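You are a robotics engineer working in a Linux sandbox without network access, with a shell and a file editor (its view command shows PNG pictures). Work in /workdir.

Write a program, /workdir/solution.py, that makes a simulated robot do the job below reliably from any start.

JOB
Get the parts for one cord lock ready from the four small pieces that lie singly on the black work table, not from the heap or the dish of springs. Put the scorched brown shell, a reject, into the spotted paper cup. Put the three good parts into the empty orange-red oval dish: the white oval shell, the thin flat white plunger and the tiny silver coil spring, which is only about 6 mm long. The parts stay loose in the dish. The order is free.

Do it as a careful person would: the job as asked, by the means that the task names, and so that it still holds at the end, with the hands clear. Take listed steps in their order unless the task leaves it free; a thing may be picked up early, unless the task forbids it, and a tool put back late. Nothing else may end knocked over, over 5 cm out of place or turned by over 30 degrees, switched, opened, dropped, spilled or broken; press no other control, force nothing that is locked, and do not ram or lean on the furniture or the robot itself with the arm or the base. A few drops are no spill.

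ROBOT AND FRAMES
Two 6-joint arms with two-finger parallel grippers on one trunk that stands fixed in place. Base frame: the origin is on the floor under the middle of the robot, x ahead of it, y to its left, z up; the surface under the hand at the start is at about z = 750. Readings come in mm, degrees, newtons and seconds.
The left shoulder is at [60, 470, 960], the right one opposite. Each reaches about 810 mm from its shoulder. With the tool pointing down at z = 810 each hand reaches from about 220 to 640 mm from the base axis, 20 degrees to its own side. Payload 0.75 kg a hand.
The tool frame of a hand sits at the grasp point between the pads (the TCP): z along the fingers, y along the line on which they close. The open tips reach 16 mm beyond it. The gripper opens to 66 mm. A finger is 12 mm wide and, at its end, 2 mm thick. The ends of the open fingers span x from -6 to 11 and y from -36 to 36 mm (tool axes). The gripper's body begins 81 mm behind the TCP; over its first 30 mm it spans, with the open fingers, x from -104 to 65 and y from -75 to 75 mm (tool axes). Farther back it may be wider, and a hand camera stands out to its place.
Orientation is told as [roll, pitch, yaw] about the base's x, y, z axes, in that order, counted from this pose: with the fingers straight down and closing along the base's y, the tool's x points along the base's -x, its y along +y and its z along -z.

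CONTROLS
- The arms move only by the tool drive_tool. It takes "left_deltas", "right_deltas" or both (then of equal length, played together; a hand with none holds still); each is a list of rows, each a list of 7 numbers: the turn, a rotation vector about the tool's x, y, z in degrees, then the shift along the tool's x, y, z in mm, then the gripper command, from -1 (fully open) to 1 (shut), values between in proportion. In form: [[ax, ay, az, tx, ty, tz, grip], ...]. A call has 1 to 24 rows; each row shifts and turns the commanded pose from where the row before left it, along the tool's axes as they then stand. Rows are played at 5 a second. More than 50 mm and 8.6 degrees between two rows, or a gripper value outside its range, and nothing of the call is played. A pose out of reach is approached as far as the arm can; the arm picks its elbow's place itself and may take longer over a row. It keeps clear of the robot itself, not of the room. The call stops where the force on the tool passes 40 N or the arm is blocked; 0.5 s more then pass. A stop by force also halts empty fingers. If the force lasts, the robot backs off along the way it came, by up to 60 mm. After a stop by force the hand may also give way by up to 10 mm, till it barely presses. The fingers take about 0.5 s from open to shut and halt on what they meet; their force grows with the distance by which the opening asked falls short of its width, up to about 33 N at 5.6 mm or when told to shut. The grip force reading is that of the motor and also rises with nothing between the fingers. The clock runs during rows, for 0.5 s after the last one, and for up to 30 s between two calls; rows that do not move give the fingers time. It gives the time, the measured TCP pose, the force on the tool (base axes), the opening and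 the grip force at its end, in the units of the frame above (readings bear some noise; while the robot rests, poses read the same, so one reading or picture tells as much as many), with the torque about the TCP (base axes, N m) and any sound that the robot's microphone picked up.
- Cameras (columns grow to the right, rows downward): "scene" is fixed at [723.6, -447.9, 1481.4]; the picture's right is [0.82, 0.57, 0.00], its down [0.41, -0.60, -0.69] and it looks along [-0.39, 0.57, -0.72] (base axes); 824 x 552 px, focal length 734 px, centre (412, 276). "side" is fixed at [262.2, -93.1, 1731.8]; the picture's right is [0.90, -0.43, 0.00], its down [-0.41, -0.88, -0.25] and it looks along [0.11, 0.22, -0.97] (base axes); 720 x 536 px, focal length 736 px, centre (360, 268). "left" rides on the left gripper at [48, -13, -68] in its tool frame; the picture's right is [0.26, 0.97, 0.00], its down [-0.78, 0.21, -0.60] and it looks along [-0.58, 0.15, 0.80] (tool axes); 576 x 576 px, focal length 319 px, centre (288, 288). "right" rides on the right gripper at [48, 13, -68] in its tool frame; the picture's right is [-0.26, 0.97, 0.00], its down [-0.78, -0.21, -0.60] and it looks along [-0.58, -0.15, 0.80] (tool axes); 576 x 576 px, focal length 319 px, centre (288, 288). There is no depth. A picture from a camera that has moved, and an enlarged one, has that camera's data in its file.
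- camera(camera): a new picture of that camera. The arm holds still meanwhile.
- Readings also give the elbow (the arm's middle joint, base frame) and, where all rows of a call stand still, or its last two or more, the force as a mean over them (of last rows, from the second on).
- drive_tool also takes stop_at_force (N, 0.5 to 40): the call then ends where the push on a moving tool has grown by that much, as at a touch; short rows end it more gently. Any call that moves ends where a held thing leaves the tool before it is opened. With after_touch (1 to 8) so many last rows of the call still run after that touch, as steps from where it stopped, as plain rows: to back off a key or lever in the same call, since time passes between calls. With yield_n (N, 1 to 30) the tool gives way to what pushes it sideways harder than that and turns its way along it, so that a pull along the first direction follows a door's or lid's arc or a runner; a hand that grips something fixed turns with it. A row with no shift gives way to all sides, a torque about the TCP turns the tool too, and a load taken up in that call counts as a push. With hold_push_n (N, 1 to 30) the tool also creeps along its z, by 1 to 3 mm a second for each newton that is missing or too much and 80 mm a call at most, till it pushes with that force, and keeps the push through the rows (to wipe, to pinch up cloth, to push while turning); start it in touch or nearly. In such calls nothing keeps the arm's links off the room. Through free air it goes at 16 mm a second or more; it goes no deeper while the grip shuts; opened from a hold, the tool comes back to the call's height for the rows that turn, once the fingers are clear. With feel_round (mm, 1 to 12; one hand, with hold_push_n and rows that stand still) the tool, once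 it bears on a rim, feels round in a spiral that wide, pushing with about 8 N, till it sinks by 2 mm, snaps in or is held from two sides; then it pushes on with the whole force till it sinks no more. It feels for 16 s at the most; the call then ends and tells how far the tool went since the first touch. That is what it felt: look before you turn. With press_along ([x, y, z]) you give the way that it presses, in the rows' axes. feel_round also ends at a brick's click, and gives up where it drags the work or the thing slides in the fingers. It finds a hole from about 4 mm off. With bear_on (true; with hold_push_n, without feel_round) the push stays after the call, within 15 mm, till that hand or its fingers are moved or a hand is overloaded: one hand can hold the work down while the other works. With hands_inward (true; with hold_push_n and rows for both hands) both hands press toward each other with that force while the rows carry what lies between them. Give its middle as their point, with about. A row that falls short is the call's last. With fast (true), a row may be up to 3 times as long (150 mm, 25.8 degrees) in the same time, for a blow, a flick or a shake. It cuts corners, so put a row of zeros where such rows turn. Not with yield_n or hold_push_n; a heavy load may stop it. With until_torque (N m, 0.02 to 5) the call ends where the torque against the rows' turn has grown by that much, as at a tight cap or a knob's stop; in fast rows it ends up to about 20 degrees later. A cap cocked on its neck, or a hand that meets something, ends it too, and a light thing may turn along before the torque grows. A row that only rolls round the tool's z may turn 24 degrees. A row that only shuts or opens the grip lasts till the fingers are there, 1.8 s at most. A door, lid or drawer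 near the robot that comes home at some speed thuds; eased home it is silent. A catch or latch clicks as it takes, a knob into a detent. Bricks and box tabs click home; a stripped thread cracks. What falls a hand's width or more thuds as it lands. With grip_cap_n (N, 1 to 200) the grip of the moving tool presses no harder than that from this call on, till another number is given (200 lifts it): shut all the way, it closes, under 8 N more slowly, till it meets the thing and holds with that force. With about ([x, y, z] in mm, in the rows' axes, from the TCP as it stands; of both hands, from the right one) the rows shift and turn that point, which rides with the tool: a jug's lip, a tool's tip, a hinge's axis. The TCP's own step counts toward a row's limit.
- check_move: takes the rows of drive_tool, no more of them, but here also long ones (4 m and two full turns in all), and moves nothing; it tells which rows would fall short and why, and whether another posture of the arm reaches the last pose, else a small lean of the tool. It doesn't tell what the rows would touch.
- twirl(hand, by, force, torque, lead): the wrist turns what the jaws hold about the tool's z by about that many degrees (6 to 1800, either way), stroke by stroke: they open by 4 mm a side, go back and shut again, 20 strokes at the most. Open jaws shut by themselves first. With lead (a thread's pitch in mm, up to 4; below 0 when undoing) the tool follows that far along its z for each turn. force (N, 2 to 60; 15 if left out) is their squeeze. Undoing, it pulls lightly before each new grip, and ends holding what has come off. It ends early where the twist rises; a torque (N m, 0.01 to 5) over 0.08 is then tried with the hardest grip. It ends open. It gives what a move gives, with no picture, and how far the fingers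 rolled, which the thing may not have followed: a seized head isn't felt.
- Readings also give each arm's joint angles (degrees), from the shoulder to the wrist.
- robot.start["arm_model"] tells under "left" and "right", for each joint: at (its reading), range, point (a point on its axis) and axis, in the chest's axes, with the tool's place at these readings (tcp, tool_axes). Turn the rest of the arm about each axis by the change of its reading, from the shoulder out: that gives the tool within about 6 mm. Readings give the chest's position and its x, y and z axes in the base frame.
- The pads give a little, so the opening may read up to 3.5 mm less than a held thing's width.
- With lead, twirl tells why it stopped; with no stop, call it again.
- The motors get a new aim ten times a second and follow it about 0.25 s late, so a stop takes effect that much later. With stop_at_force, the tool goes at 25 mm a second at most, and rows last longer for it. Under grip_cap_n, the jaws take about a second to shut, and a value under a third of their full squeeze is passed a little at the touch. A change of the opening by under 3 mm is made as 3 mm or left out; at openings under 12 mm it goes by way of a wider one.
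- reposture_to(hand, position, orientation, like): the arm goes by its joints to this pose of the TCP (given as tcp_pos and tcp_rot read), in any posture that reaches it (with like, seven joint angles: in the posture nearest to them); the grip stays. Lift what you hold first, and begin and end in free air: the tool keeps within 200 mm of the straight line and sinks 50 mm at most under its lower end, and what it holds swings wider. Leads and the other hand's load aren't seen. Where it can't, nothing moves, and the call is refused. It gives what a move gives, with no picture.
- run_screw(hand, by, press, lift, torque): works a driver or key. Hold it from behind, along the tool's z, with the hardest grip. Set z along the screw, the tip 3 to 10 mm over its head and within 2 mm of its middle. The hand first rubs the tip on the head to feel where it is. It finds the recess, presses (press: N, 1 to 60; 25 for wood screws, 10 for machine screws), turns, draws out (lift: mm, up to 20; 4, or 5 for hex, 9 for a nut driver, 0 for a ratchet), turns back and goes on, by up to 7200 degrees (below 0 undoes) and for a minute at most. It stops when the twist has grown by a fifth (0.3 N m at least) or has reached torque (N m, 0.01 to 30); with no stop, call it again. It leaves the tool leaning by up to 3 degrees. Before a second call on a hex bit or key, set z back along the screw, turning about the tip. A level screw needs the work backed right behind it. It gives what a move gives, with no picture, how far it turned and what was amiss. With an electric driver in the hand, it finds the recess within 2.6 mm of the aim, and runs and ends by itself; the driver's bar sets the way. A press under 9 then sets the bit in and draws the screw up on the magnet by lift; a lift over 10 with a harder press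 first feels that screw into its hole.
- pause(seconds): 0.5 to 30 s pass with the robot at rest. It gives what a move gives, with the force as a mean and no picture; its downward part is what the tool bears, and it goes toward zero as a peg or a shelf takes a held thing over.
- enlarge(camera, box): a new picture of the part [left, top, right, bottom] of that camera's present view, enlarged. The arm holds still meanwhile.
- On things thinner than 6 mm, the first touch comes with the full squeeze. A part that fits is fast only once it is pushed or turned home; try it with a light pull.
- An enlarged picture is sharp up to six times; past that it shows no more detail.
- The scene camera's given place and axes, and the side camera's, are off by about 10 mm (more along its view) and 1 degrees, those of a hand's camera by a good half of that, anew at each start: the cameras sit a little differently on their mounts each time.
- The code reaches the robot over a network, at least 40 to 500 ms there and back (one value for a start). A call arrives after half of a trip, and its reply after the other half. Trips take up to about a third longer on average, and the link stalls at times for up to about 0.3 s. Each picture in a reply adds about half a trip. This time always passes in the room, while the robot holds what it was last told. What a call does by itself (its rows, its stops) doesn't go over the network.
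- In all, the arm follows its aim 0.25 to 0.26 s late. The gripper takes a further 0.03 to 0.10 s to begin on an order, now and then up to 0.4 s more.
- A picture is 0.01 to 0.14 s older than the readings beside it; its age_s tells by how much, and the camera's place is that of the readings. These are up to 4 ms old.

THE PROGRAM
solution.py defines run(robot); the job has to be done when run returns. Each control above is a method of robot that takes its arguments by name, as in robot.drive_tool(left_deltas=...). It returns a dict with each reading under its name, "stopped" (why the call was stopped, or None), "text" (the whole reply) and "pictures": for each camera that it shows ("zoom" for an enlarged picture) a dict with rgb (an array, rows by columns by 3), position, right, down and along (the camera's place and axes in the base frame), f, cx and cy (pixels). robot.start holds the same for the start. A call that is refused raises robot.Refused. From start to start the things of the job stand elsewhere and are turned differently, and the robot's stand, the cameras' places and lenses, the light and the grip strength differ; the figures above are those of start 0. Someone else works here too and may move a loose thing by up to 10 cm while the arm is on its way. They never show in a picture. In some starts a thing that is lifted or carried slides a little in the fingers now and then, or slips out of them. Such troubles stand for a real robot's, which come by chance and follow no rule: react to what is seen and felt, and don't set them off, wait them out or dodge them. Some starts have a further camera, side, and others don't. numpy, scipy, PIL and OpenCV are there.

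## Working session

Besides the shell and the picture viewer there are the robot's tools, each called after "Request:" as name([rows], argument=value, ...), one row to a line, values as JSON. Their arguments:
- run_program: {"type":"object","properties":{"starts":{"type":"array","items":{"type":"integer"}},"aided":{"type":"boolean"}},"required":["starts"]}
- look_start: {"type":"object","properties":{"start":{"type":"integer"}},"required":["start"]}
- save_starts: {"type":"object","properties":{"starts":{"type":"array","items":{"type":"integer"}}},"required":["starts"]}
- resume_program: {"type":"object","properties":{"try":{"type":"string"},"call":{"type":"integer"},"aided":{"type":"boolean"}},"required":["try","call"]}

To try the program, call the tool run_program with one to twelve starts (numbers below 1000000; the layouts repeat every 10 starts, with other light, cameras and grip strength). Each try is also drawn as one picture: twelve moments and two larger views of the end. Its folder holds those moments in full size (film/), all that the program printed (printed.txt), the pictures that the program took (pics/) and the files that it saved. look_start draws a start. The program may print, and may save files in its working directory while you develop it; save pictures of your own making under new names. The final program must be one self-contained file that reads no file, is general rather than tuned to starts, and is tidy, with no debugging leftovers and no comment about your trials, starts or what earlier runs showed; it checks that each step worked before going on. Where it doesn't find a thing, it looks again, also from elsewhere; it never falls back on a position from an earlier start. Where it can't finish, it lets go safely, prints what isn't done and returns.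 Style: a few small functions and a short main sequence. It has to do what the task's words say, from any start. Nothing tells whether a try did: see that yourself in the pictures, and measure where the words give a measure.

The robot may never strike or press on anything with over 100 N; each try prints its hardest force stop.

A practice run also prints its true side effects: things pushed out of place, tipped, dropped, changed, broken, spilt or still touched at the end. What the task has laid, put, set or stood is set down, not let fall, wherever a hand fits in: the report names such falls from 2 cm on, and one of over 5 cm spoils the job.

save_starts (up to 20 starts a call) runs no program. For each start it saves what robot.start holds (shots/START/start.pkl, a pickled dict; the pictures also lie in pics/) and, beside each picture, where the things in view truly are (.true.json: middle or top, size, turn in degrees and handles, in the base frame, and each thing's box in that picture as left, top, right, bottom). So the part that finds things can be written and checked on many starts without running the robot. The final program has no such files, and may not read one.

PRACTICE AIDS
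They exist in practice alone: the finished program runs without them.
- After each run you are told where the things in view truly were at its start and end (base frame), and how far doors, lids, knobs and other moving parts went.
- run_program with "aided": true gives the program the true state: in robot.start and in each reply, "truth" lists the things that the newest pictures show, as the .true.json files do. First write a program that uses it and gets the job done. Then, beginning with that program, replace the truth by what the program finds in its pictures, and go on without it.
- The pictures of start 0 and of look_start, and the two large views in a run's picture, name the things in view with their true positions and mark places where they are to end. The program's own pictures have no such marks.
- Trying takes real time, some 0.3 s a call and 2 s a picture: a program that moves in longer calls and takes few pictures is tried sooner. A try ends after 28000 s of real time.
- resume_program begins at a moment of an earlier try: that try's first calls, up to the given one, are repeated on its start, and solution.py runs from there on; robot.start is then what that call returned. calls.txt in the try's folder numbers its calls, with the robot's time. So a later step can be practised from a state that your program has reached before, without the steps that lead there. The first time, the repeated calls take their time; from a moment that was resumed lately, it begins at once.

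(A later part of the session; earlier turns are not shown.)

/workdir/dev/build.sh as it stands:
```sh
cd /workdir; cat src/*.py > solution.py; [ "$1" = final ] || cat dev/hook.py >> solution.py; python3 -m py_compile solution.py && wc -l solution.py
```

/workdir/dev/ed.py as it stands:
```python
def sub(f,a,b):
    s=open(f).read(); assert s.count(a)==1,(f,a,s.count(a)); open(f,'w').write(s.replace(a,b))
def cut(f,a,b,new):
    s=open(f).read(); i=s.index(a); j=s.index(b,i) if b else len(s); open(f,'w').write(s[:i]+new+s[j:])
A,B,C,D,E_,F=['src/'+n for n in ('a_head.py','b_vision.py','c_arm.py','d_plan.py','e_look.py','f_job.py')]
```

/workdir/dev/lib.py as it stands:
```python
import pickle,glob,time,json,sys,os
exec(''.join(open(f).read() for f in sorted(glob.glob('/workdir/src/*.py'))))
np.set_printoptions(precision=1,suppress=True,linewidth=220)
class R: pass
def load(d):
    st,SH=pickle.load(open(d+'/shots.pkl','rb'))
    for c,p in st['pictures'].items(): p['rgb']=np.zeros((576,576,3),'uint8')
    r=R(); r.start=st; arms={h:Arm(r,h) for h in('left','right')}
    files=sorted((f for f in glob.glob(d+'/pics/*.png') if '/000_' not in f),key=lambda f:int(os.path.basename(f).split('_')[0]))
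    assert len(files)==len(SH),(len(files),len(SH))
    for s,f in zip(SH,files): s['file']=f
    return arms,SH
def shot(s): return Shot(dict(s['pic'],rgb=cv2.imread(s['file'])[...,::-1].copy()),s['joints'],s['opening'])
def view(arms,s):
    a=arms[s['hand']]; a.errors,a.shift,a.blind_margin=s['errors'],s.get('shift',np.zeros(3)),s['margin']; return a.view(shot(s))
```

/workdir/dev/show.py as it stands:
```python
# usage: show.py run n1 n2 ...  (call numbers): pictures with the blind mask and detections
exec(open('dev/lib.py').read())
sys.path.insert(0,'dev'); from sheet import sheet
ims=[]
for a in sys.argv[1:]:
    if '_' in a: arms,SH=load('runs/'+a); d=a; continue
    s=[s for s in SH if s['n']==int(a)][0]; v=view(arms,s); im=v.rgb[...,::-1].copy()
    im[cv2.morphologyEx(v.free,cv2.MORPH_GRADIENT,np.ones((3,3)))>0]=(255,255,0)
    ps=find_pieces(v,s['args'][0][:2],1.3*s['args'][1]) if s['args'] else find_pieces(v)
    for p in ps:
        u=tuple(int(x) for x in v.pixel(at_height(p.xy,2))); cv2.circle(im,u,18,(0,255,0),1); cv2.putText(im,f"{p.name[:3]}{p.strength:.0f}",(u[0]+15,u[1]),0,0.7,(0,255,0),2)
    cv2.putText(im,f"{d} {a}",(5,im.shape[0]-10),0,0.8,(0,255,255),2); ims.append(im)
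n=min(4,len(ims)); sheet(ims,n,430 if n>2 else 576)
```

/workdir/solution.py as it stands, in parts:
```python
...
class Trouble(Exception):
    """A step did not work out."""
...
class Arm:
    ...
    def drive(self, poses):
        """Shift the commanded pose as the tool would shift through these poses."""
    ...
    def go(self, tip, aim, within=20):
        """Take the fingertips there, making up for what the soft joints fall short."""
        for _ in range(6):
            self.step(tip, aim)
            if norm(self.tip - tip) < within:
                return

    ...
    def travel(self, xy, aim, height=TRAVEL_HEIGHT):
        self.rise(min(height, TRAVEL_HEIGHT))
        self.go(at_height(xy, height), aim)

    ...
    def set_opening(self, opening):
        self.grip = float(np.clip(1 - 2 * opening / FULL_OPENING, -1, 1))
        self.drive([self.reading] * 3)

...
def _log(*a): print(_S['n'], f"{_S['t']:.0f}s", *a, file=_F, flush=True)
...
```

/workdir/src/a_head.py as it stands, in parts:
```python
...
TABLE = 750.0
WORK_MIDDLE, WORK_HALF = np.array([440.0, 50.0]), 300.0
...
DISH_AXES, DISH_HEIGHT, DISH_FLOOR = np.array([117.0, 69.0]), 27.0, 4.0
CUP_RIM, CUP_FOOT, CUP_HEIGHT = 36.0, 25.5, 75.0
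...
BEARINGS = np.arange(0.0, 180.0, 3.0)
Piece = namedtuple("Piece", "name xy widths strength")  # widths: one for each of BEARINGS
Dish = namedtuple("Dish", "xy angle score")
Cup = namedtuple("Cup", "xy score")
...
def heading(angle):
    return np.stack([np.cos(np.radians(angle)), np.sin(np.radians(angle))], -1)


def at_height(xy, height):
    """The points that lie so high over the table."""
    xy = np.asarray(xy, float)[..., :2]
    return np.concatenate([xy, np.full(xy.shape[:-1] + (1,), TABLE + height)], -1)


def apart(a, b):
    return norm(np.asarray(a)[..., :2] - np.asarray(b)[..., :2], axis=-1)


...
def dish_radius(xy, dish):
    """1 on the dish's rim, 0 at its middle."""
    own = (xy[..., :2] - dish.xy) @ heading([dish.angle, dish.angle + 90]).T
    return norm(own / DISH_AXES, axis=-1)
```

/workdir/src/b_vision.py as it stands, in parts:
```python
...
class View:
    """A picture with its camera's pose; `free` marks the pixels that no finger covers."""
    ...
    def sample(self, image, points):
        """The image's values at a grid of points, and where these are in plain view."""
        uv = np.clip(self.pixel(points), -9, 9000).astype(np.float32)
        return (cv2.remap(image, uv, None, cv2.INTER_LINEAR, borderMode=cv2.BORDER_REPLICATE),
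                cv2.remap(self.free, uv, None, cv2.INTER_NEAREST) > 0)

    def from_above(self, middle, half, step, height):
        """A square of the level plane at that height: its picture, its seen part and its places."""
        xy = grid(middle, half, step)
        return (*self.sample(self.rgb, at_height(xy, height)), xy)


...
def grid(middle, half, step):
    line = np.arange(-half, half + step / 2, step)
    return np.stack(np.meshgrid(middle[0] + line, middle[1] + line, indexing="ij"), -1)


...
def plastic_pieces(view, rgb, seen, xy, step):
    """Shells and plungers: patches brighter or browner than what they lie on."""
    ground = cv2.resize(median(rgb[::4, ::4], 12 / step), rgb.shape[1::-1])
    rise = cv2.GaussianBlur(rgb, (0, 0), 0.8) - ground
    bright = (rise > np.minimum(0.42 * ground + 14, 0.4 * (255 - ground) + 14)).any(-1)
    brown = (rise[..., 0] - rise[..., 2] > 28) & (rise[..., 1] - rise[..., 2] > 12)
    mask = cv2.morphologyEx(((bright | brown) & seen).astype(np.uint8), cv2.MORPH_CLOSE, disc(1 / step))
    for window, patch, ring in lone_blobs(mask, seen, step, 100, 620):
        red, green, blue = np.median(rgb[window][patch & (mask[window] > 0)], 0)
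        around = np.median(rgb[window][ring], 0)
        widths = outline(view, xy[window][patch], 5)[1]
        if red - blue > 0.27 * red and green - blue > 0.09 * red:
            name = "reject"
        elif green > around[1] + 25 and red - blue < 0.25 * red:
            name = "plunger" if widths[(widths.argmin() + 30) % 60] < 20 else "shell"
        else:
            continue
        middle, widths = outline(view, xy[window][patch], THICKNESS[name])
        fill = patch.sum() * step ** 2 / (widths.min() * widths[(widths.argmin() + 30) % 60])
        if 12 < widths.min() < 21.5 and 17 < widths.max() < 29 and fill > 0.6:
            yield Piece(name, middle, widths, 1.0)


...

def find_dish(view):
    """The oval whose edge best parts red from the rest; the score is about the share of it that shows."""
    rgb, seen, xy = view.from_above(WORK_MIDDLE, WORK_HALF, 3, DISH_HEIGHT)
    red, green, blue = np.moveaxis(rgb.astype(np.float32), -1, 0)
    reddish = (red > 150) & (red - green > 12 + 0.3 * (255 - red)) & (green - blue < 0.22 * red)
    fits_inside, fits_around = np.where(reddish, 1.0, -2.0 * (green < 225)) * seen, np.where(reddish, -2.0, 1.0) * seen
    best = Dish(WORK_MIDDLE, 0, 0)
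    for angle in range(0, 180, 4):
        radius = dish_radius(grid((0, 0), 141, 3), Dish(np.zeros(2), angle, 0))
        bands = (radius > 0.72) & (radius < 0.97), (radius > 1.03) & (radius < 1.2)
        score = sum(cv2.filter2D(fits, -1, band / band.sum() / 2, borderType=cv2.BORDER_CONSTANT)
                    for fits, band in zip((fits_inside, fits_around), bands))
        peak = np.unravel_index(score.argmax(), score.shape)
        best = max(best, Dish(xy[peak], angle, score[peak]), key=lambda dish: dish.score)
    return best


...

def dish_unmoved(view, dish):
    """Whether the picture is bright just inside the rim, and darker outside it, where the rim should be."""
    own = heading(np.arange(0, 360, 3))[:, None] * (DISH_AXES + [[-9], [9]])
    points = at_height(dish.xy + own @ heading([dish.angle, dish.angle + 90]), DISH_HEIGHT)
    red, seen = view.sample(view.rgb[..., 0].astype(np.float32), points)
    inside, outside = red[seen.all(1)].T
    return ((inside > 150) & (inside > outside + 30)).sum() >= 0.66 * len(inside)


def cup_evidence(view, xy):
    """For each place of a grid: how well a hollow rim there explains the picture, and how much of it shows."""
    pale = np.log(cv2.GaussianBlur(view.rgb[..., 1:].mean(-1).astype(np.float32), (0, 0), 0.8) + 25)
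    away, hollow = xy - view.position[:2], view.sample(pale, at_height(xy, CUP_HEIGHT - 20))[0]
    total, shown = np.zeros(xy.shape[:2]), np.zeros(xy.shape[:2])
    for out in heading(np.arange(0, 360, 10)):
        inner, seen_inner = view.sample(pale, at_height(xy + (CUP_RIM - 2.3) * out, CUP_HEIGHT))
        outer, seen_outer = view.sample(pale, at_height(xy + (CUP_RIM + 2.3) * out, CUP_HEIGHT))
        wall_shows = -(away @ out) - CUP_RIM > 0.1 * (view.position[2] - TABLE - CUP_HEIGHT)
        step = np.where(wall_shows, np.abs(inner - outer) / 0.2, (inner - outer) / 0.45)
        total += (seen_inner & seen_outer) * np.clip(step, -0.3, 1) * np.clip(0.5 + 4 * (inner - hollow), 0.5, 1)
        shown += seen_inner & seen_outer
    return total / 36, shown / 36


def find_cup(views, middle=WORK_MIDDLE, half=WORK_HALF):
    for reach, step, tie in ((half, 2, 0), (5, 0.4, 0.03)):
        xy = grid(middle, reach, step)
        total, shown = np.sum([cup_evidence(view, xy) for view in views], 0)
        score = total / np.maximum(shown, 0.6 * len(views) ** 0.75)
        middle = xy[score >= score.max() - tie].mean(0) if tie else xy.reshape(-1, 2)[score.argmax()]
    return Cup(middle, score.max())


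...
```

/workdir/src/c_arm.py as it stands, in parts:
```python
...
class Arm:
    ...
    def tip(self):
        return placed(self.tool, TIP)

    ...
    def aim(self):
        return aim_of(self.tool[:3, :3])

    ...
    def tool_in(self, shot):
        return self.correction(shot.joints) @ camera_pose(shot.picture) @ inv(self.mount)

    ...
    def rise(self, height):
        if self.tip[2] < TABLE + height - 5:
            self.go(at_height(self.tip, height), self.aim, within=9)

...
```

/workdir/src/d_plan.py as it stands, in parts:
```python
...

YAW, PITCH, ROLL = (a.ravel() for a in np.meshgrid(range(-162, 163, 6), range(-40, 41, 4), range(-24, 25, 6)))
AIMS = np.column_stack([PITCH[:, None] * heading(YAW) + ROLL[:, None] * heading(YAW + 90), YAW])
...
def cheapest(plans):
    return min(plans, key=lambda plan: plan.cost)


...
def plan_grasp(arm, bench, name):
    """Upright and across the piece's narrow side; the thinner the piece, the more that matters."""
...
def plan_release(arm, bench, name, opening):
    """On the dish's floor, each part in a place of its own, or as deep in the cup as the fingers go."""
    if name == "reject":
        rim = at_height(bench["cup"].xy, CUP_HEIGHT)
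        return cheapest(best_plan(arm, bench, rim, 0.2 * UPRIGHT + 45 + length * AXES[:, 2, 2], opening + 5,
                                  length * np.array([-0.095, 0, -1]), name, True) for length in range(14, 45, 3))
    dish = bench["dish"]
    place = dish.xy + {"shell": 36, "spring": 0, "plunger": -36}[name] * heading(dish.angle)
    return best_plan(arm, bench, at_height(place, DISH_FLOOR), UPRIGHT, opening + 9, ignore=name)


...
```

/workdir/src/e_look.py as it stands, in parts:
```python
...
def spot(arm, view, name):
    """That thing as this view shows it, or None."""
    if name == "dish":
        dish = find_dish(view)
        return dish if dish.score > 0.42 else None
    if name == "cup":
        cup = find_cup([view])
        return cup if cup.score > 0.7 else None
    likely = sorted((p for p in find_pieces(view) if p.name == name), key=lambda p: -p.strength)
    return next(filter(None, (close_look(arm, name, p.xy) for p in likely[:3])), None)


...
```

```bash
cd /workdir && cat > dev/mkset.py <<'EOF'
exec(open('dev/lib.py').read())
out=[]
for d in sorted(glob.glob('runs/00[89]*')+glob.glob('runs/01*')):
    if not os.path.exists(d+'/shots.pkl'): continue
    arms,SH=load(d); seenpos=[]
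    fin={s['hand']:s for s in SH}
    for s in SH:
        if s['args'] or 'cup' not in s['truth']: continue
        s=dict(s,errors=fin[s['hand']]['errors'],shift=fin[s['hand']].get('shift',np.zeros(3)),margin=fin[s['hand']]['margin'])
        v=view(arms,s); key=np.r_[v.position,v.axes[:,2]*200,s['truth']['cup'],s['opening']]
        if any(norm(key-k)<20 for k in seenpos): continue
        seenpos.append(key)
        out.append(dict(run=d[5:],n=s['n'],file=s['file'],f=v.f,centre=v.centre,position=v.position,axes=v.axes,free=np.packbits(v.free),truth=s['truth'],opening=s['opening'],hand=s['hand'],tool=arms[s['hand']].tool_in(shot(s))))
print(len(out)); pickle.dump(out,open('dev/set.pkl','wb'))
EOF
python3 dev/mkset.py
cat >> dev/lib.py <<'EOF'
def setview(e):
    v=View.__new__(View); v.rgb=cv2.imread(e['file'])[...,::-1].copy(); v.f,v.centre,v.position,v.axes=e['f'],e['centre'],e['position'],e['axes']
    v.free=np.unpackbits(e['free']).reshape(v.rgb.shape[:2]); return v
EOF
cat > dev/t11.py <<'EOF'
exec(open('dev/lib.py').read())
S=pickle.load(open('dev/set.pkl','rb'))
def variants(view, xy):
    pale = np.log(cv2.GaussianBlur(view.rgb[..., 1:].mean(-1).astype(np.float32), (0, 0), 0.8) + 25)
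    away, hollow = xy - view.position[:2], view.sample(pale, at_height(xy, CUP_HEIGHT - 20))[0]
    N=5; total, shown = np.zeros((N,)+xy.shape[:2],np.float32), np.zeros((N,)+xy.shape[:2],np.float32)
    for out in heading(np.arange(0, 360, 10)):
        inner, s1 = view.sample(pale, at_height(xy + (CUP_RIM - 2.3) * out, CUP_HEIGHT))
        outer, s2 = view.sample(pale, at_height(xy + (CUP_RIM + 2.3) * out, CUP_HEIGHT))
        fi, s3 = view.sample(pale, at_height(xy + (CUP_FOOT - 3) * out, 0))
        fo, s4 = view.sample(pale, at_height(xy + (CUP_FOOT + 3) * out, 0))
        wall = -(away @ out) - CUP_RIM > 0.14 * (view.position[2] - TABLE - CUP_HEIGHT)
        hol = np.clip(0.5 + 4 * (inner - hollow), 0.5, 1)
        sr=s1&s2; sf=s3&s4&wall
        far=np.clip((inner-outer)/0.45,-0.3,1); near=np.clip(np.abs(inner-outer)/0.2,0,1); foot=np.clip((fi-fo)/0.45,-0.3,1)
        white=(outer>np.log(235))
        total[0]+=sr*np.where(wall,near,far)*hol; shown[0]+=sr
        total[1]+=sr*np.where(wall,near,far)*hol+sf*foot; shown[1]+=sr*1.0+sf
        total[2]+=sr*np.where(wall|white,near,far)*hol+sf*foot; shown[2]+=sr*1.0+sf
        k=sr&~(white&~wall)
        total[3]+=k*np.where(wall,near,far)*hol+sf*foot; shown[3]+=k*1.0+sf
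        total[4]+=sr*np.where(wall|white,near,far)*np.where(wall,0.5,hol)+sf*foot; shown[4]+=sr*np.where(wall,0.5,1.0)+sf
    return total / 36, shown / 36
rows=[]; part=int(sys.argv[1])
for e in S[part::2]:
    v=setview(e); T=e['truth']['cup'][:2]
    xy=grid(WORK_MIDDLE,300,2); t,sh=variants(v,xy); sc=t/np.maximum(sh,0.6); dd=apart(xy,T)
    ang=np.degrees(np.arctan2(apart(v.position,T),v.position[2]-825))
    tr=[];fa=[]
    for k in range(len(sc)):
        i=np.where(dd<25,sc[k],-1).argmax(); j=np.where(dd>40,sc[k],-1).argmax(); tr.append(sc[k].flat[i]); fa.append(sc[k].flat[j])
        if k==0: vis=sh[0].flat[np.argmin(dd)]
    rows.append((e['run'],e['n'],ang,vis,tr,fa))
pickle.dump(rows,open(f'dev/r{part}.pkl','wb'))
EOF
time (python3 dev/t11.py 0 & python3 dev/t11.py 1; wait)
```

```text
739
real	4m19.578s
user	7m4.725s
sys	1m20.961s
```

```bash
cd /workdir && cat > dev/t12.py <<'EOF'
import pickle,numpy as np
np.set_printoptions(precision=2,suppress=True,linewidth=200)
R=pickle.load(open('dev/r0.pkl','rb'))+pickle.load(open('dev/r1.pkl','rb'))
ang=np.array([r[2] for r in R]); vis=np.array([r[3] for r in R]); tr=np.array([r[4] for r in R]); fa=np.array([r[5] for r in R])
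for lo,hi in((0,20),(20,35),(35,50),(50,60)):
    m=(ang>=lo)&(ang<hi)&(vis>0.65); print(lo,hi,m.sum()); 
    for q in (0,5,25,50): print('  true p',q,np.percentile(tr[m],q,axis=0))
    print('  wins',(tr[m]>fa[m]).mean(0))
for q in (50,90,99,100): print('false p',q,np.percentile(fa,q,axis=0))
k=int(__import__('sys').argv[1])
for i in np.argsort(-fa[:,k])[:8]: print('F',R[i][:2],fa[i])
m=np.flatnonzero((ang<50)&(vis>0.65))
for i in m[np.argsort(tr[m,k])[:10]]: print('T',R[i][:2],round(ang[i]),vis[i].round(2),tr[i])
EOF
python3 dev/t12.py 4
```

```text
0 20 66
  true p 0 [0.77 0.77 0.8  0.81 0.8 ]
  true p 5 [0.86 0.86 0.88 0.92 0.88]
  true p 25 [0.96 0.96 0.96 0.98 0.96]
  true p 50 [1. 1. 1. 1. 1.]
  wins [1. 1. 1. 1. 1.]
20 35 28
  true p 0 [0.55 0.66 0.77 0.78 0.82]
  true p 5 [0.71 0.77 0.81 0.81 0.85]
  true p 25 [0.84 0.87 0.87 0.88 0.9 ]
  true p 50 [0.88 0.9  0.9  0.91 0.96]
  wins [1. 1. 1. 1. 1.]
35 50 47
  true p 0 [0.42 0.54 0.73 0.75 0.72]
  true p 5 [0.48 0.63 0.75 0.76 0.75]
  true p 25 [0.63 0.73 0.8  0.8  0.85]
  true p 50 [0.74 0.79 0.84 0.87 0.88]
  wins [0.91 0.98 1.   1.   1.  ]
50 60 35
  true p 0 [0.31 0.46 0.59 0.7  0.62]
  true p 5 [0.35 0.52 0.61 0.74 0.63]
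  true p 25 [0.46 0.62 0.72 0.78 0.75]
  true p 50 [0.63 0.73 0.76 0.83 0.81]
  wins [0.66 0.91 1.   1.   1.  ]
false p 50 [0.46 0.46 0.47 0.49 0.47]
false p 90 [0.56 0.57 0.57 0.59 0.6 ]
false p 99 [0.67 0.72 0.72 0.72 0.72]
false p 100 [0.79 0.78 0.78 0.78 0.78]
F ('011_start17', 29) [0.49 0.67 0.67 0.73 0.78]
F ('011_start29', 1104) [0.46 0.78 0.78 0.78 0.77]
F ('010_start13', 29) [0.62 0.74 0.74 0.74 0.77]
F ('010_start19', 27) [0.53 0.68 0.68 0.68 0.76]
F ('010_start10', 27) [0.41 0.65 0.66 0.67 0.73]
F ('008_start9', 29) [0.38 0.69 0.69 0.69 0.73]
F ('008_start0', 29) [0.58 0.77 0.77 0.77 0.73]
F ('011_start21', 29) [0.4  0.58 0.58 0.6  0.72]
T ('011_start20', 247) 49 0.72 [0.61 0.73 0.74 0.77 0.72]
T ('011_start29', 257) 46 0.83 [0.59 0.72 0.73 0.78 0.73]
T ('011_start17', 243) 46 0.81 [0.63 0.74 0.74 0.76 0.73]
T ('011_start10', 637) 47 0.69 [0.57 0.68 0.76 0.76 0.78]
T ('011_start20', 29) 45 1.0 [0.66 0.76 0.79 0.9  0.8 ]
T ('009_start1', 204) 15 1.0 [0.77 0.77 0.8  0.93 0.8 ]
T ('011_start22', 240) 16 0.92 [0.81 0.81 0.81 0.81 0.81]
T ('009_start3', 224) 23 1.0 [0.72 0.77 0.77 0.78 0.82]
T ('011_start10', 634) 38 1.0 [0.78 0.78 0.78 0.78 0.83]
T ('011_start29', 248) 47 0.83 [0.52 0.67 0.83 0.87 0.84]
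```

```bash
cd /workdir && cat >> dev/t12.py <<'EOF'
for k in (2,3,4):
    m=np.flatnonzero(fa[:,k]>tr[:,k]); print(k,len(m))
    for i in m[np.argsort(-fa[m,k])[:8]]: print('FW',R[i][:2],round(ang[i]),vis[i].round(2),fa[i,k].round(2),tr[i,k].round(2))
EOF
python3 dev/t12.py 3 | tail -46
```

```text
false p 100 [0.79 0.78 0.78 0.78 0.78]
F ('011_start29', 1104) [0.46 0.78 0.78 0.78 0.77]
F ('008_start0', 29) [0.58 0.77 0.77 0.77 0.73]
F ('011_start26', 23) [0.79 0.76 0.76 0.76 0.71]
F ('009_start1', 647) [0.5  0.75 0.75 0.75 0.67]
F ('010_start13', 29) [0.62 0.74 0.74 0.74 0.77]
F ('011_start20', 29) [0.56 0.73 0.73 0.73 0.72]
F ('011_start17', 29) [0.49 0.67 0.67 0.73 0.78]
F ('010_start19', 29) [0.56 0.72 0.72 0.72 0.72]
T ('011_start29', 246) 48 1.0 [0.42 0.54 0.79 0.75 0.84]
T ('011_start17', 243) 46 0.81 [0.63 0.74 0.74 0.76 0.73]
T ('011_start10', 637) 47 0.69 [0.57 0.68 0.76 0.76 0.78]
T ('011_start20', 247) 49 0.72 [0.61 0.73 0.74 0.77 0.72]
T ('010_start13', 29) 42 0.86 [0.48 0.63 0.8  0.78 0.84]
T ('011_start21', 23) 47 0.81 [0.69 0.78 0.78 0.78 0.88]
T ('009_start3', 224) 23 1.0 [0.72 0.77 0.77 0.78 0.82]
T ('011_start10', 634) 38 1.0 [0.78 0.78 0.78 0.78 0.83]
T ('011_start29', 257) 46 0.83 [0.59 0.72 0.73 0.78 0.73]
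T ('010_start11', 25) 50 1.0 [0.74 0.79 0.79 0.79 0.86]
2 408
FW ('010_start18', 152) 71 0.0 0.75 0.0
FW ('009_start4', 6) 64 0.0 0.68 0.0
FW ('011_start21', 155) 67 0.0 0.68 0.0
FW ('011_start24', 204) 54 0.0 0.67 0.07
FW ('010_start16', 177) 76 0.0 0.66 0.0
FW ('011_start24', 150) 73 0.0 0.65 0.25
FW ('010_start18', 99) 74 0.0 0.64 0.0
FW ('011_start14', 6) 63 0.0 0.64 0.0
3 406
FW ('010_start19', 71) 81 0.0 0.7 0.02
FW ('009_start4', 6) 64 0.0 0.68 0.0
FW ('011_start24', 204) 54 0.0 0.67 0.07
FW ('010_start19', 33) 54 0.0 0.67 0.0
FW ('010_start16', 177) 76 0.0 0.66 0.0
FW ('011_start24', 150) 73 0.0 0.65 0.25
FW ('008_start9', 33) 56 0.0 0.65 0.0
FW ('010_start18', 99) 74 0.0 0.64 0.0
4 406
FW ('011_start21', 29) 31 0.33 0.72 0.72
FW ('011_start29', 25) 54 0.0 0.71 0.01
FW ('008_start9', 25) 55 0.0 0.71 0.28
FW ('011_start10', 33) 54 0.0 0.71 0.0
FW ('009_start4', 6) 64 0.0 0.7 0.0
FW ('008_start9', 33) 56 0.0 0.7 0.0
FW ('011_start20', 33) 53 0.0 0.7 0.0
FW ('011_start14', 6) 63 0.0 0.69 0.0
```

```bash
cd /workdir && cat dev/ed.py && cat > /tmp/e.py <<'EOF'
exec(open('dev/ed.py').read())
cut(B,'def dish_unmoved','def find_cup','''def dish_unmoved(view, dish):
    """Whether the picture is bright well inside the known rim and not red well outside it."""
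    rgb, seen, xy = view.from_above(dish.xy, 170, 3, DISH_HEIGHT)
    radius = dish_radius(xy, dish)
    wrong = np.where(radius < 0.8, rgb[..., 0] < 130, reddish(rgb) & (radius > 1.25))
    return (wrong & seen).sum() * 3 ** 2 < 900


def cup_evidence(view, xy):
    """For each place of a grid: how well a cup's rim and foot there explain the picture, and how much shows."""
    pale = np.log(cv2.GaussianBlur(view.rgb[..., 1:].mean(-1).astype(np.float32), (0, 0), 0.8) + 25)
    away, hollow = xy - view.position[:2], view.sample(pale, at_height(xy, CUP_HEIGHT - 20))[0]
    total, shown = np.zeros(xy.shape[:2]), np.zeros(xy.shape[:2])

    def across(edge, margin, height):
        (inner, seen_inner), (outer, seen_outer) = (view.sample(pale, at_height(edge + m, height)) for m in (-margin, margin))
        return inner, outer, seen_inner & seen_outer

    for out in heading(np.arange(0, 360, 10)):
        wall_shows = -(away @ out) - CUP_RIM > 0.14 * (view.position[2] - TABLE - CUP_HEIGHT)
        inner, outer, rim = across(xy + CUP_RIM * out, 2.3 * out, CUP_HEIGHT)
        rim &= wall_shows | (outer < np.log(235))  # against something white the rim does not show
        step = np.where(wall_shows, np.abs(inner - outer) / 0.2, (inner - outer) / 0.45)
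        total += rim * np.clip(step, -0.3, 1) * np.clip(0.5 + 4 * (inner - hollow), 0.5, 1)
        inner, outer, foot = across(xy + CUP_FOOT * out, 3 * out, 0)
        total += foot * wall_shows * np.clip((inner - outer) / 0.45, -0.3, 1)
        shown += 1.0 * rim + foot * wall_shows
    return total / 36, shown / 36


''')
cut(B,'def find_dish','    best = Dish','''def reddish(rgb):
    red, green, blue = np.moveaxis(rgb.astype(np.float32), -1, 0)
    return (red > 150) & (red - green > 12 + 0.3 * (255 - red)) & (green - blue < 0.22 * red)


def find_dish(view):
    """The oval whose edge best parts red from the rest; the score is about the share of it that shows."""
    rgb, seen, xy = view.from_above(WORK_MIDDLE, WORK_HALF, 3, DISH_HEIGHT)
    fits_inside = np.where(reddish(rgb), 1.0, -2.0 * (rgb[..., 1] < 225)) * seen
    fits_around = np.where(reddish(rgb), -2.0, 1.0) * seen
''')
EOF
python3 /tmp/e.py; cat > dev/t13.py <<'EOF'
exec(open('dev/lib.py').read())
import re
def wrong(view,dish):
    rgb, seen, xy = view.from_above(dish.xy, 170, 3, DISH_HEIGHT)
    radius = dish_radius(xy, dish)
    return ((radius < 0.8)&(rgb[..., 0] < 130)&seen).sum()*9, (reddish(rgb) & (radius > 1.25)&seen).sum()*9
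rows=[]
for d in sorted(glob.glob('runs/00[9]*')+glob.glob('runs/01*')):
    arms,SH=load(d); by={s['n']:s for s in SH}
    for m in re.finditer(r'^(\d+) \S+ dish_unmoved dish\[\s*(\S+)\s+(\S+)\s*\] (\S+)',open(d+'/log.txt').read(),re.M):
        n=int(m[1]); dish=Dish(np.array([float(m[2]),float(m[3])]),float(m[4]),0); v=view(arms,by[n])
        w=wrong(v,dish); o=[[sum(wrong(v,dish._replace(xy=dish.xy+r*h))) for h in heading(np.arange(0,360,45))] for r in (25,40,60)]
        rows.append((d[5:],n,w,o))
W=np.array([r[2] for r in rows]); O=np.array([r[3] for r in rows]); print(len(W))
for q in (50,90,100): print(q,np.percentile(W,q,axis=0))
for q in (0,5,25,50): print(q,np.percentile(O,q,axis=(0,2)))
for r in sorted(rows,key=lambda r:-sum(r[2]))[:8]: print(r[:3])
EOF
python3 dev/t13.py
```

```text
def sub(f,a,b):
    s=open(f).read(); assert s.count(a)==1,(f,a,s.count(a)); open(f,'w').write(s.replace(a,b))
def cut(f,a,b,new):
    s=open(f).read(); i=s.index(a); j=s.index(b,i) if b else len(s); open(f,'w').write(s[:i]+new+s[j:])
A,B,C,D,E_,F=['src/'+n for n in ('a_head.py','b_vision.py','c_arm.py','d_plan.py','e_look.py','f_job.py')]
88
50 [58.5 13.5]
90 [155.7 918.9]
100 [ 261. 4311.]
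0 [  0.  18. 162.]
5 [  18.   325.3 1072.3]
25 [ 153.   690.8 1930.5]
50 [ 346.5 1251.  3033. ]
('011_start24', 123, (np.int64(36), np.int64(4311)))
('010_start19', 71, (np.int64(72), np.int64(2322)))
('011_start15', 124, (np.int64(9), np.int64(2142)))
('009_start4', 191, (np.int64(45), np.int64(1935)))
('011_start23', 119, (np.int64(9), np.int64(1845)))
('011_start17', 72, (np.int64(108), np.int64(1602)))
('009_start4', 137, (np.int64(72), np.int64(1620)))
('009_start3', 120, (np.int64(0), np.int64(1413)))
```

```bash
cd /workdir && python3 dev/show.py 011_start24 123 010_start19 71 011_start15 124 009_start4 191
```

```text
(no output)
```

View /workdir/pics/v.png

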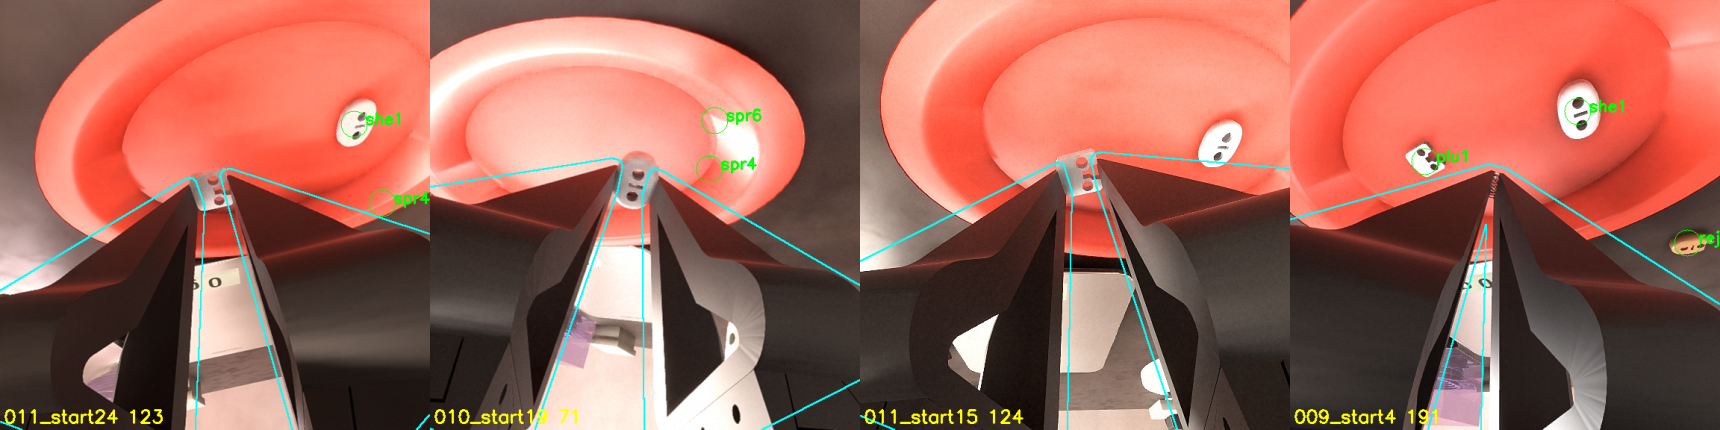

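```bash
cd /workdir && sed -i 's/(reddish(rgb) & (radius > 1.25)&seen)/((rgb[...,0]>150)\&(rgb[...,1]<0.68*rgb[...,0]) \& (radius > 1.25)\&seen)/' dev/t13.py && python3 dev/t13.py
```

```text
88
50 [58.5  0. ]
90 [155.7   0. ]
100 [261.  45.]
0 [ 0.  0. 36.]
5 [  9.  144.  797.4]
25 [  81.   504.  1536.8]
50 [ 207.   891.  2416.5]
('011_start26', 68, (np.int64(261), np.int64(0)))
('009_start3', 69, (np.int64(243), np.int64(0)))
('010_start11', 70, (np.int64(234), np.int64(0)))
('009_start5', 69, (np.int64(225), np.int64(0)))
('010_start13', 70, (np.int64(225), np.int64(0)))
('010_start16', 68, (np.int64(207), np.int64(0)))
('011_start29', 71, (np.int64(189), np.int64(0)))
('011_start14', 69, (np.int64(180), np.int64(0)))
```

```bash
cd /workdir && cat > /tmp/e.py <<'EOF'
exec(open('dev/ed.py').read())
cut(B,'def reddish','    best = Dish','''def find_dish(view):
    """The oval whose edge best parts red from the rest; the score is about the share of it that shows."""
    rgb, seen, xy = view.from_above(WORK_MIDDLE, WORK_HALF, 3, DISH_HEIGHT)
    red, green, blue = np.moveaxis(rgb.astype(np.float32), -1, 0)
    reddish = (red > 150) & (red - green > 12 + 0.3 * (255 - red)) & (green - blue < 0.22 * red)
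    fits_inside, fits_around = np.where(reddish, 1.0, -2.0 * (green < 225)) * seen, np.where(reddish, -2.0, 1.0) * seen
''')
cut(B,'    radius = dish_radius(xy, dish)\n    wrong','def cup_evidence','''    radius, red, green = dish_radius(xy, dish), rgb[..., 0], rgb[..., 1]
    wrong = np.where(radius < 0.8, red < 130, (radius > 1.25) & (red > 150) & (green < 0.68 * red))
    return (wrong & seen).sum() * 3 ** 2 < 550


''')
sub(E_,'< 740','< 800')
sub(E_,'cup.score > 0.7 ','cup.score > 0.72 ')
EOF
python3 /tmp/e.py; cat > dev/t14.py <<'EOF'
exec(open('dev/lib.py').read())
arms,SH=load('runs/011_start29'); A=list(arms.values())
bench={'dish':Dish(np.array([400.,-67]),90,1)}
print('cup release cost; rows y, cols x 600..720')
for y in (-40,0,40,80,120,200,280,360):
    r=[]
    for x in range(600,721,20):
        bench['cup']=Cup(np.array([x,y],float),1); p=cheapest(plan_release(a,bench,'reject',16) for a in A); r.append(f'{p.cost:5.0f}/{norm(p.aim[:2]):2.0f}/{p.tip[2]-750:2.0f}')
    print(y,*r)
del bench['cup']
print('reject grasp; x 520..660')
for y in (-40,0,40,80,120,200):
    r=[]
    for x in range(520,661,20):
        bench['reject']=Piece('reject',np.array([x,y],float),16.5+6*np.sin(np.radians(BEARINGS))**2,1); p=cheapest(plan_grasp(a,bench,'reject') for a in A); r.append(f'{p.cost:5.0f}/{norm(p.aim[:2]):2.0f}')
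    print(y,*r)
EOF
python3 dev/t14.py
```

```text
cup release cost; rows y, cols x 600..720
-40    38/32/57    48/36/58    73/40/63   inf/ 1/75   inf/ 1/75   inf/ 1/75   inf/ 1/75
0    51/40/61   302/44/64   inf/ 1/75   inf/ 1/75   inf/ 1/75   inf/ 1/75   inf/ 1/75
40    38/32/57    48/36/58    73/40/63   inf/47/65   inf/ 1/75   inf/ 1/75   inf/ 1/75
80    33/32/57    36/32/57    45/36/58    54/40/61   302/44/64   inf/ 1/75   inf/ 1/75
120    27/24/53    31/24/53    35/32/57    46/36/58    76/40/63   301/44/64   inf/ 1/75
200    22/12/49    25/16/49    28/24/53    32/32/57    44/40/61   133/40/63   457/44/64
280    17/ 4/46    20/12/49    25/20/53    31/32/57    43/40/61   113/36/64   384/34/64
360    16/ 4/46    20/12/49    25/ 7/49    31/32/57    43/40/61   109/36/64   380/34/64
reject grasp; x 520..660
-40     9/20    11/24    13/28    16/32    20/36    25/40    33/40    71/44
0    12/28    15/28    18/32    22/36    27/40    47/42   inf/ 1   inf/ 1
40     8/20    11/24    13/28    17/32    20/36    25/40    33/40    71/44
80     6/16     7/20    10/20    12/24    15/28    20/36    27/40    36/40
120     4/ 8     5/12     7/16     9/20    12/24    17/28    23/36    30/40
200     2/ 0     2/ 0     3/ 8     5/12     7/16    11/20    19/25    24/32
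```

```bash
cd /workdir && sed -i 's/range(-40, 41, 4)/range(-56, 57, 4)/' src/d_plan.py && time python3 dev/t14.py
```

```text
cup release cost; rows y, cols x 600..720
-40    38/32/57    48/36/58    60/44/62   146/48/65   inf/ 1/75   inf/ 1/75   inf/ 1/75
0    51/40/61    63/44/62   inf/56/66   inf/59/67   inf/ 1/75   inf/ 1/75   inf/ 1/75
40    38/32/57    48/36/58    60/44/62   146/48/65   inf/56/66   inf/ 1/75   inf/ 1/75
80    33/32/57    36/32/57    45/36/58    54/40/61   133/44/64   inf/56/66   inf/61/67
120    27/24/53    31/24/53    35/32/57    46/36/58    59/44/62   145/48/65   inf/56/66
200    22/12/49    25/16/49    28/24/53    32/32/57    44/40/61    65/44/62   213/48/65
280    17/ 4/46    20/12/49    25/20/53    31/32/57    43/40/61    62/44/62   209/48/65
360    16/ 4/46    20/12/49    25/ 7/49    31/32/57    43/40/61    62/44/62   209/48/65
reject grasp; x 520..660
-40     9/20    11/24    13/28    16/32    20/36    25/40    32/44    39/48
0    12/28    15/28    18/32    22/36    27/40    34/48    40/48    49/56
40     8/20    11/24    13/28    17/32    20/36    25/40    32/44    40/48
80     6/16     7/20    10/20    12/24    15/28    20/36    27/40    34/44
120     4/ 8     5/12     7/16     9/20    12/24    17/28    23/36    30/40
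200     2/ 0     2/ 0     3/ 8     5/12     7/16    11/20    19/25    24/32
real	0m15.924s
user	0m13.818s
sys	0m2.296s
```

```bash
cd /workdir && sed -i 's/range(-56, 57, 4)/range(-48, 49, 4)/; s/for length in range(14, 45, 3))/for length in range(-16, 45, 3))/' src/d_plan.py && time python3 dev/t14.py | head -9
```

```text
cup release cost; rows y, cols x 600..720
-40    38/32/57    44/40/66    48/44/69    52/48/71    61/49/78    71/51/86   inf/ 1/75
0    47/40/66    50/48/71    55/48/71    66/49/82   519/54/86   inf/ 1/75   inf/ 1/75
40    38/32/57    44/40/66    48/44/69    52/48/71    61/49/78    71/51/86   inf/ 1/75
80    33/32/57    36/32/57    42/40/66    46/44/69    52/48/71    62/49/80    91/51/86
120    27/24/53    31/24/53    35/32/57    42/40/66    47/44/69    54/48/71    65/51/86
200    22/12/49    25/16/49    28/24/53    32/32/57    41/40/66    47/48/71    61/49/87
280    17/ 4/46    20/12/49    25/20/53    31/32/57    40/40/66    46/44/71    61/48/87
360    16/ 4/46    20/12/49    25/ 7/49    31/32/57    40/40/66    46/44/71    61/48/87
real	0m23.087s
user	0m19.762s
sys	0m3.522s
```

```bash
cd /workdir && cat > /tmp/e.py <<'EOF'
exec(open('dev/ed.py').read())
sub(B,'''    brown = (rise[..., 0] - rise[..., 2] > 28) & (rise[..., 1] - rise[..., 2] > 12)
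''','''    brown = (rgb[..., 2] < 0.73 * rgb[..., 0]) & (rise[..., 1] - rise[..., 2] > 14)
''')
EOF
cp src/b_vision.py /tmp/b_old.py; python3 /tmp/e.py; cat > dev/t15.py <<'EOF'
# compare old and new find_pieces on all zoom shots
exec(open('dev/lib.py').read())
new=find_pieces
old={}; exec(open('src/a_head.py').read()+open('/tmp/b_old.py').read(),old)
n=0
for d in sorted(glob.glob('runs/01*'))[int(sys.argv[1])::2]:
    arms,SH=load(d)
    for s in SH[:70]:
        if not s['args'] or s['args'][1]!=32: continue
        v=view(arms,s); xy=s['args'][0][:2]; n+=1
        a=old['find_pieces'](v,xy,42); b=new(v,xy,42)
        if sorted(p.name for p in a)!=sorted(p.name for p in b): print(d,s['n'],[p.name for p in a],[p.name for p in b])
        else:
            for p,q in zip(a,b):
                if apart(p.xy,q.xy)>0.5 or np.abs(p.widths-q.widths).max()>1: print(d,s['n'],p.name,p.xy-q.xy,p.widths.min(),q.widths.min(),p.widths.max(),q.widths.max())
print(n)
EOF
python3 dev/t15.py 0 & python3 dev/t15.py 1; wait
```

```text
112
129
```

```bash
cd /workdir && cat > dev/scen.py <<'EOF'


# ---- dev scenarios: my own staged drops, by layout
_CUPS = [(600,116),(436,232),(429,149),(579,196),(612,272),(544,250),(524,179),(591,124),(537,211),(617,42)]
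_done = set()
def _layout():
    if 'L' not in _S: _S['L'] = int(np.argmin([apart(c, _S['truth']['cup']) for c in _CUPS]))
    return _S['L']
def _drop(arm, xy, height, aim=None):
    arm.travel(xy, arm.aim if aim is None else aim, max(height, 60)); arm.go(at_height(xy, height), arm.aim, within=5)
    arm.set_opening(arm.opening + 12); arm.grip = 1.0; arm.drive([arm.reading] * 3); _log('STAGED DROP', xy, height)
    raise Trouble('staged drop')
_take, _reach = take, reach_for
def reach_for(arms, bench, name):
    _S['bench'] = bench; _layout(); return _reach(arms, bench, name)
def take(arm, name):
    _take(arm, name)
    if name in _done: return
    _done.add(name); b = _S['bench']; L = _layout(); dish = b['dish']
    if L == 1:
        if name == 'reject': _drop(arm, dish.xy + 18 * heading(dish.angle + 90), 44)
        if name == 'spring': _drop(arm, (arm.tip[:2] + dish.xy) / 2 - [30, 0], 44)
    if L == 2:
        if name == 'shell': _drop(arm, dish.xy + 62 * heading(dish.angle + 90), 44)
        if name == 'plunger': _drop(arm, b['spring'].xy + [0, -18], 30)
    if L == 6:
        if name == 'reject': _drop(arm, b['cup'].xy + [-42, 0], 110)
        if name == 'spring': _drop(arm, dish.xy + 64 * heading(dish.angle + 90), 44)
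    if L == 7:
        if name == 'plunger': _drop(arm, dish.xy - 76 * heading(dish.angle + 90) * np.sign(heading(dish.angle + 90)[0]), 40)
        if name == 'spring': _drop(arm, b['shell'].xy, 44)
EOF
sh dev/build.sh; cat dev/scen.py >> solution.py; python3 -m py_compile solution.py
```

```text
940 solution.py
```

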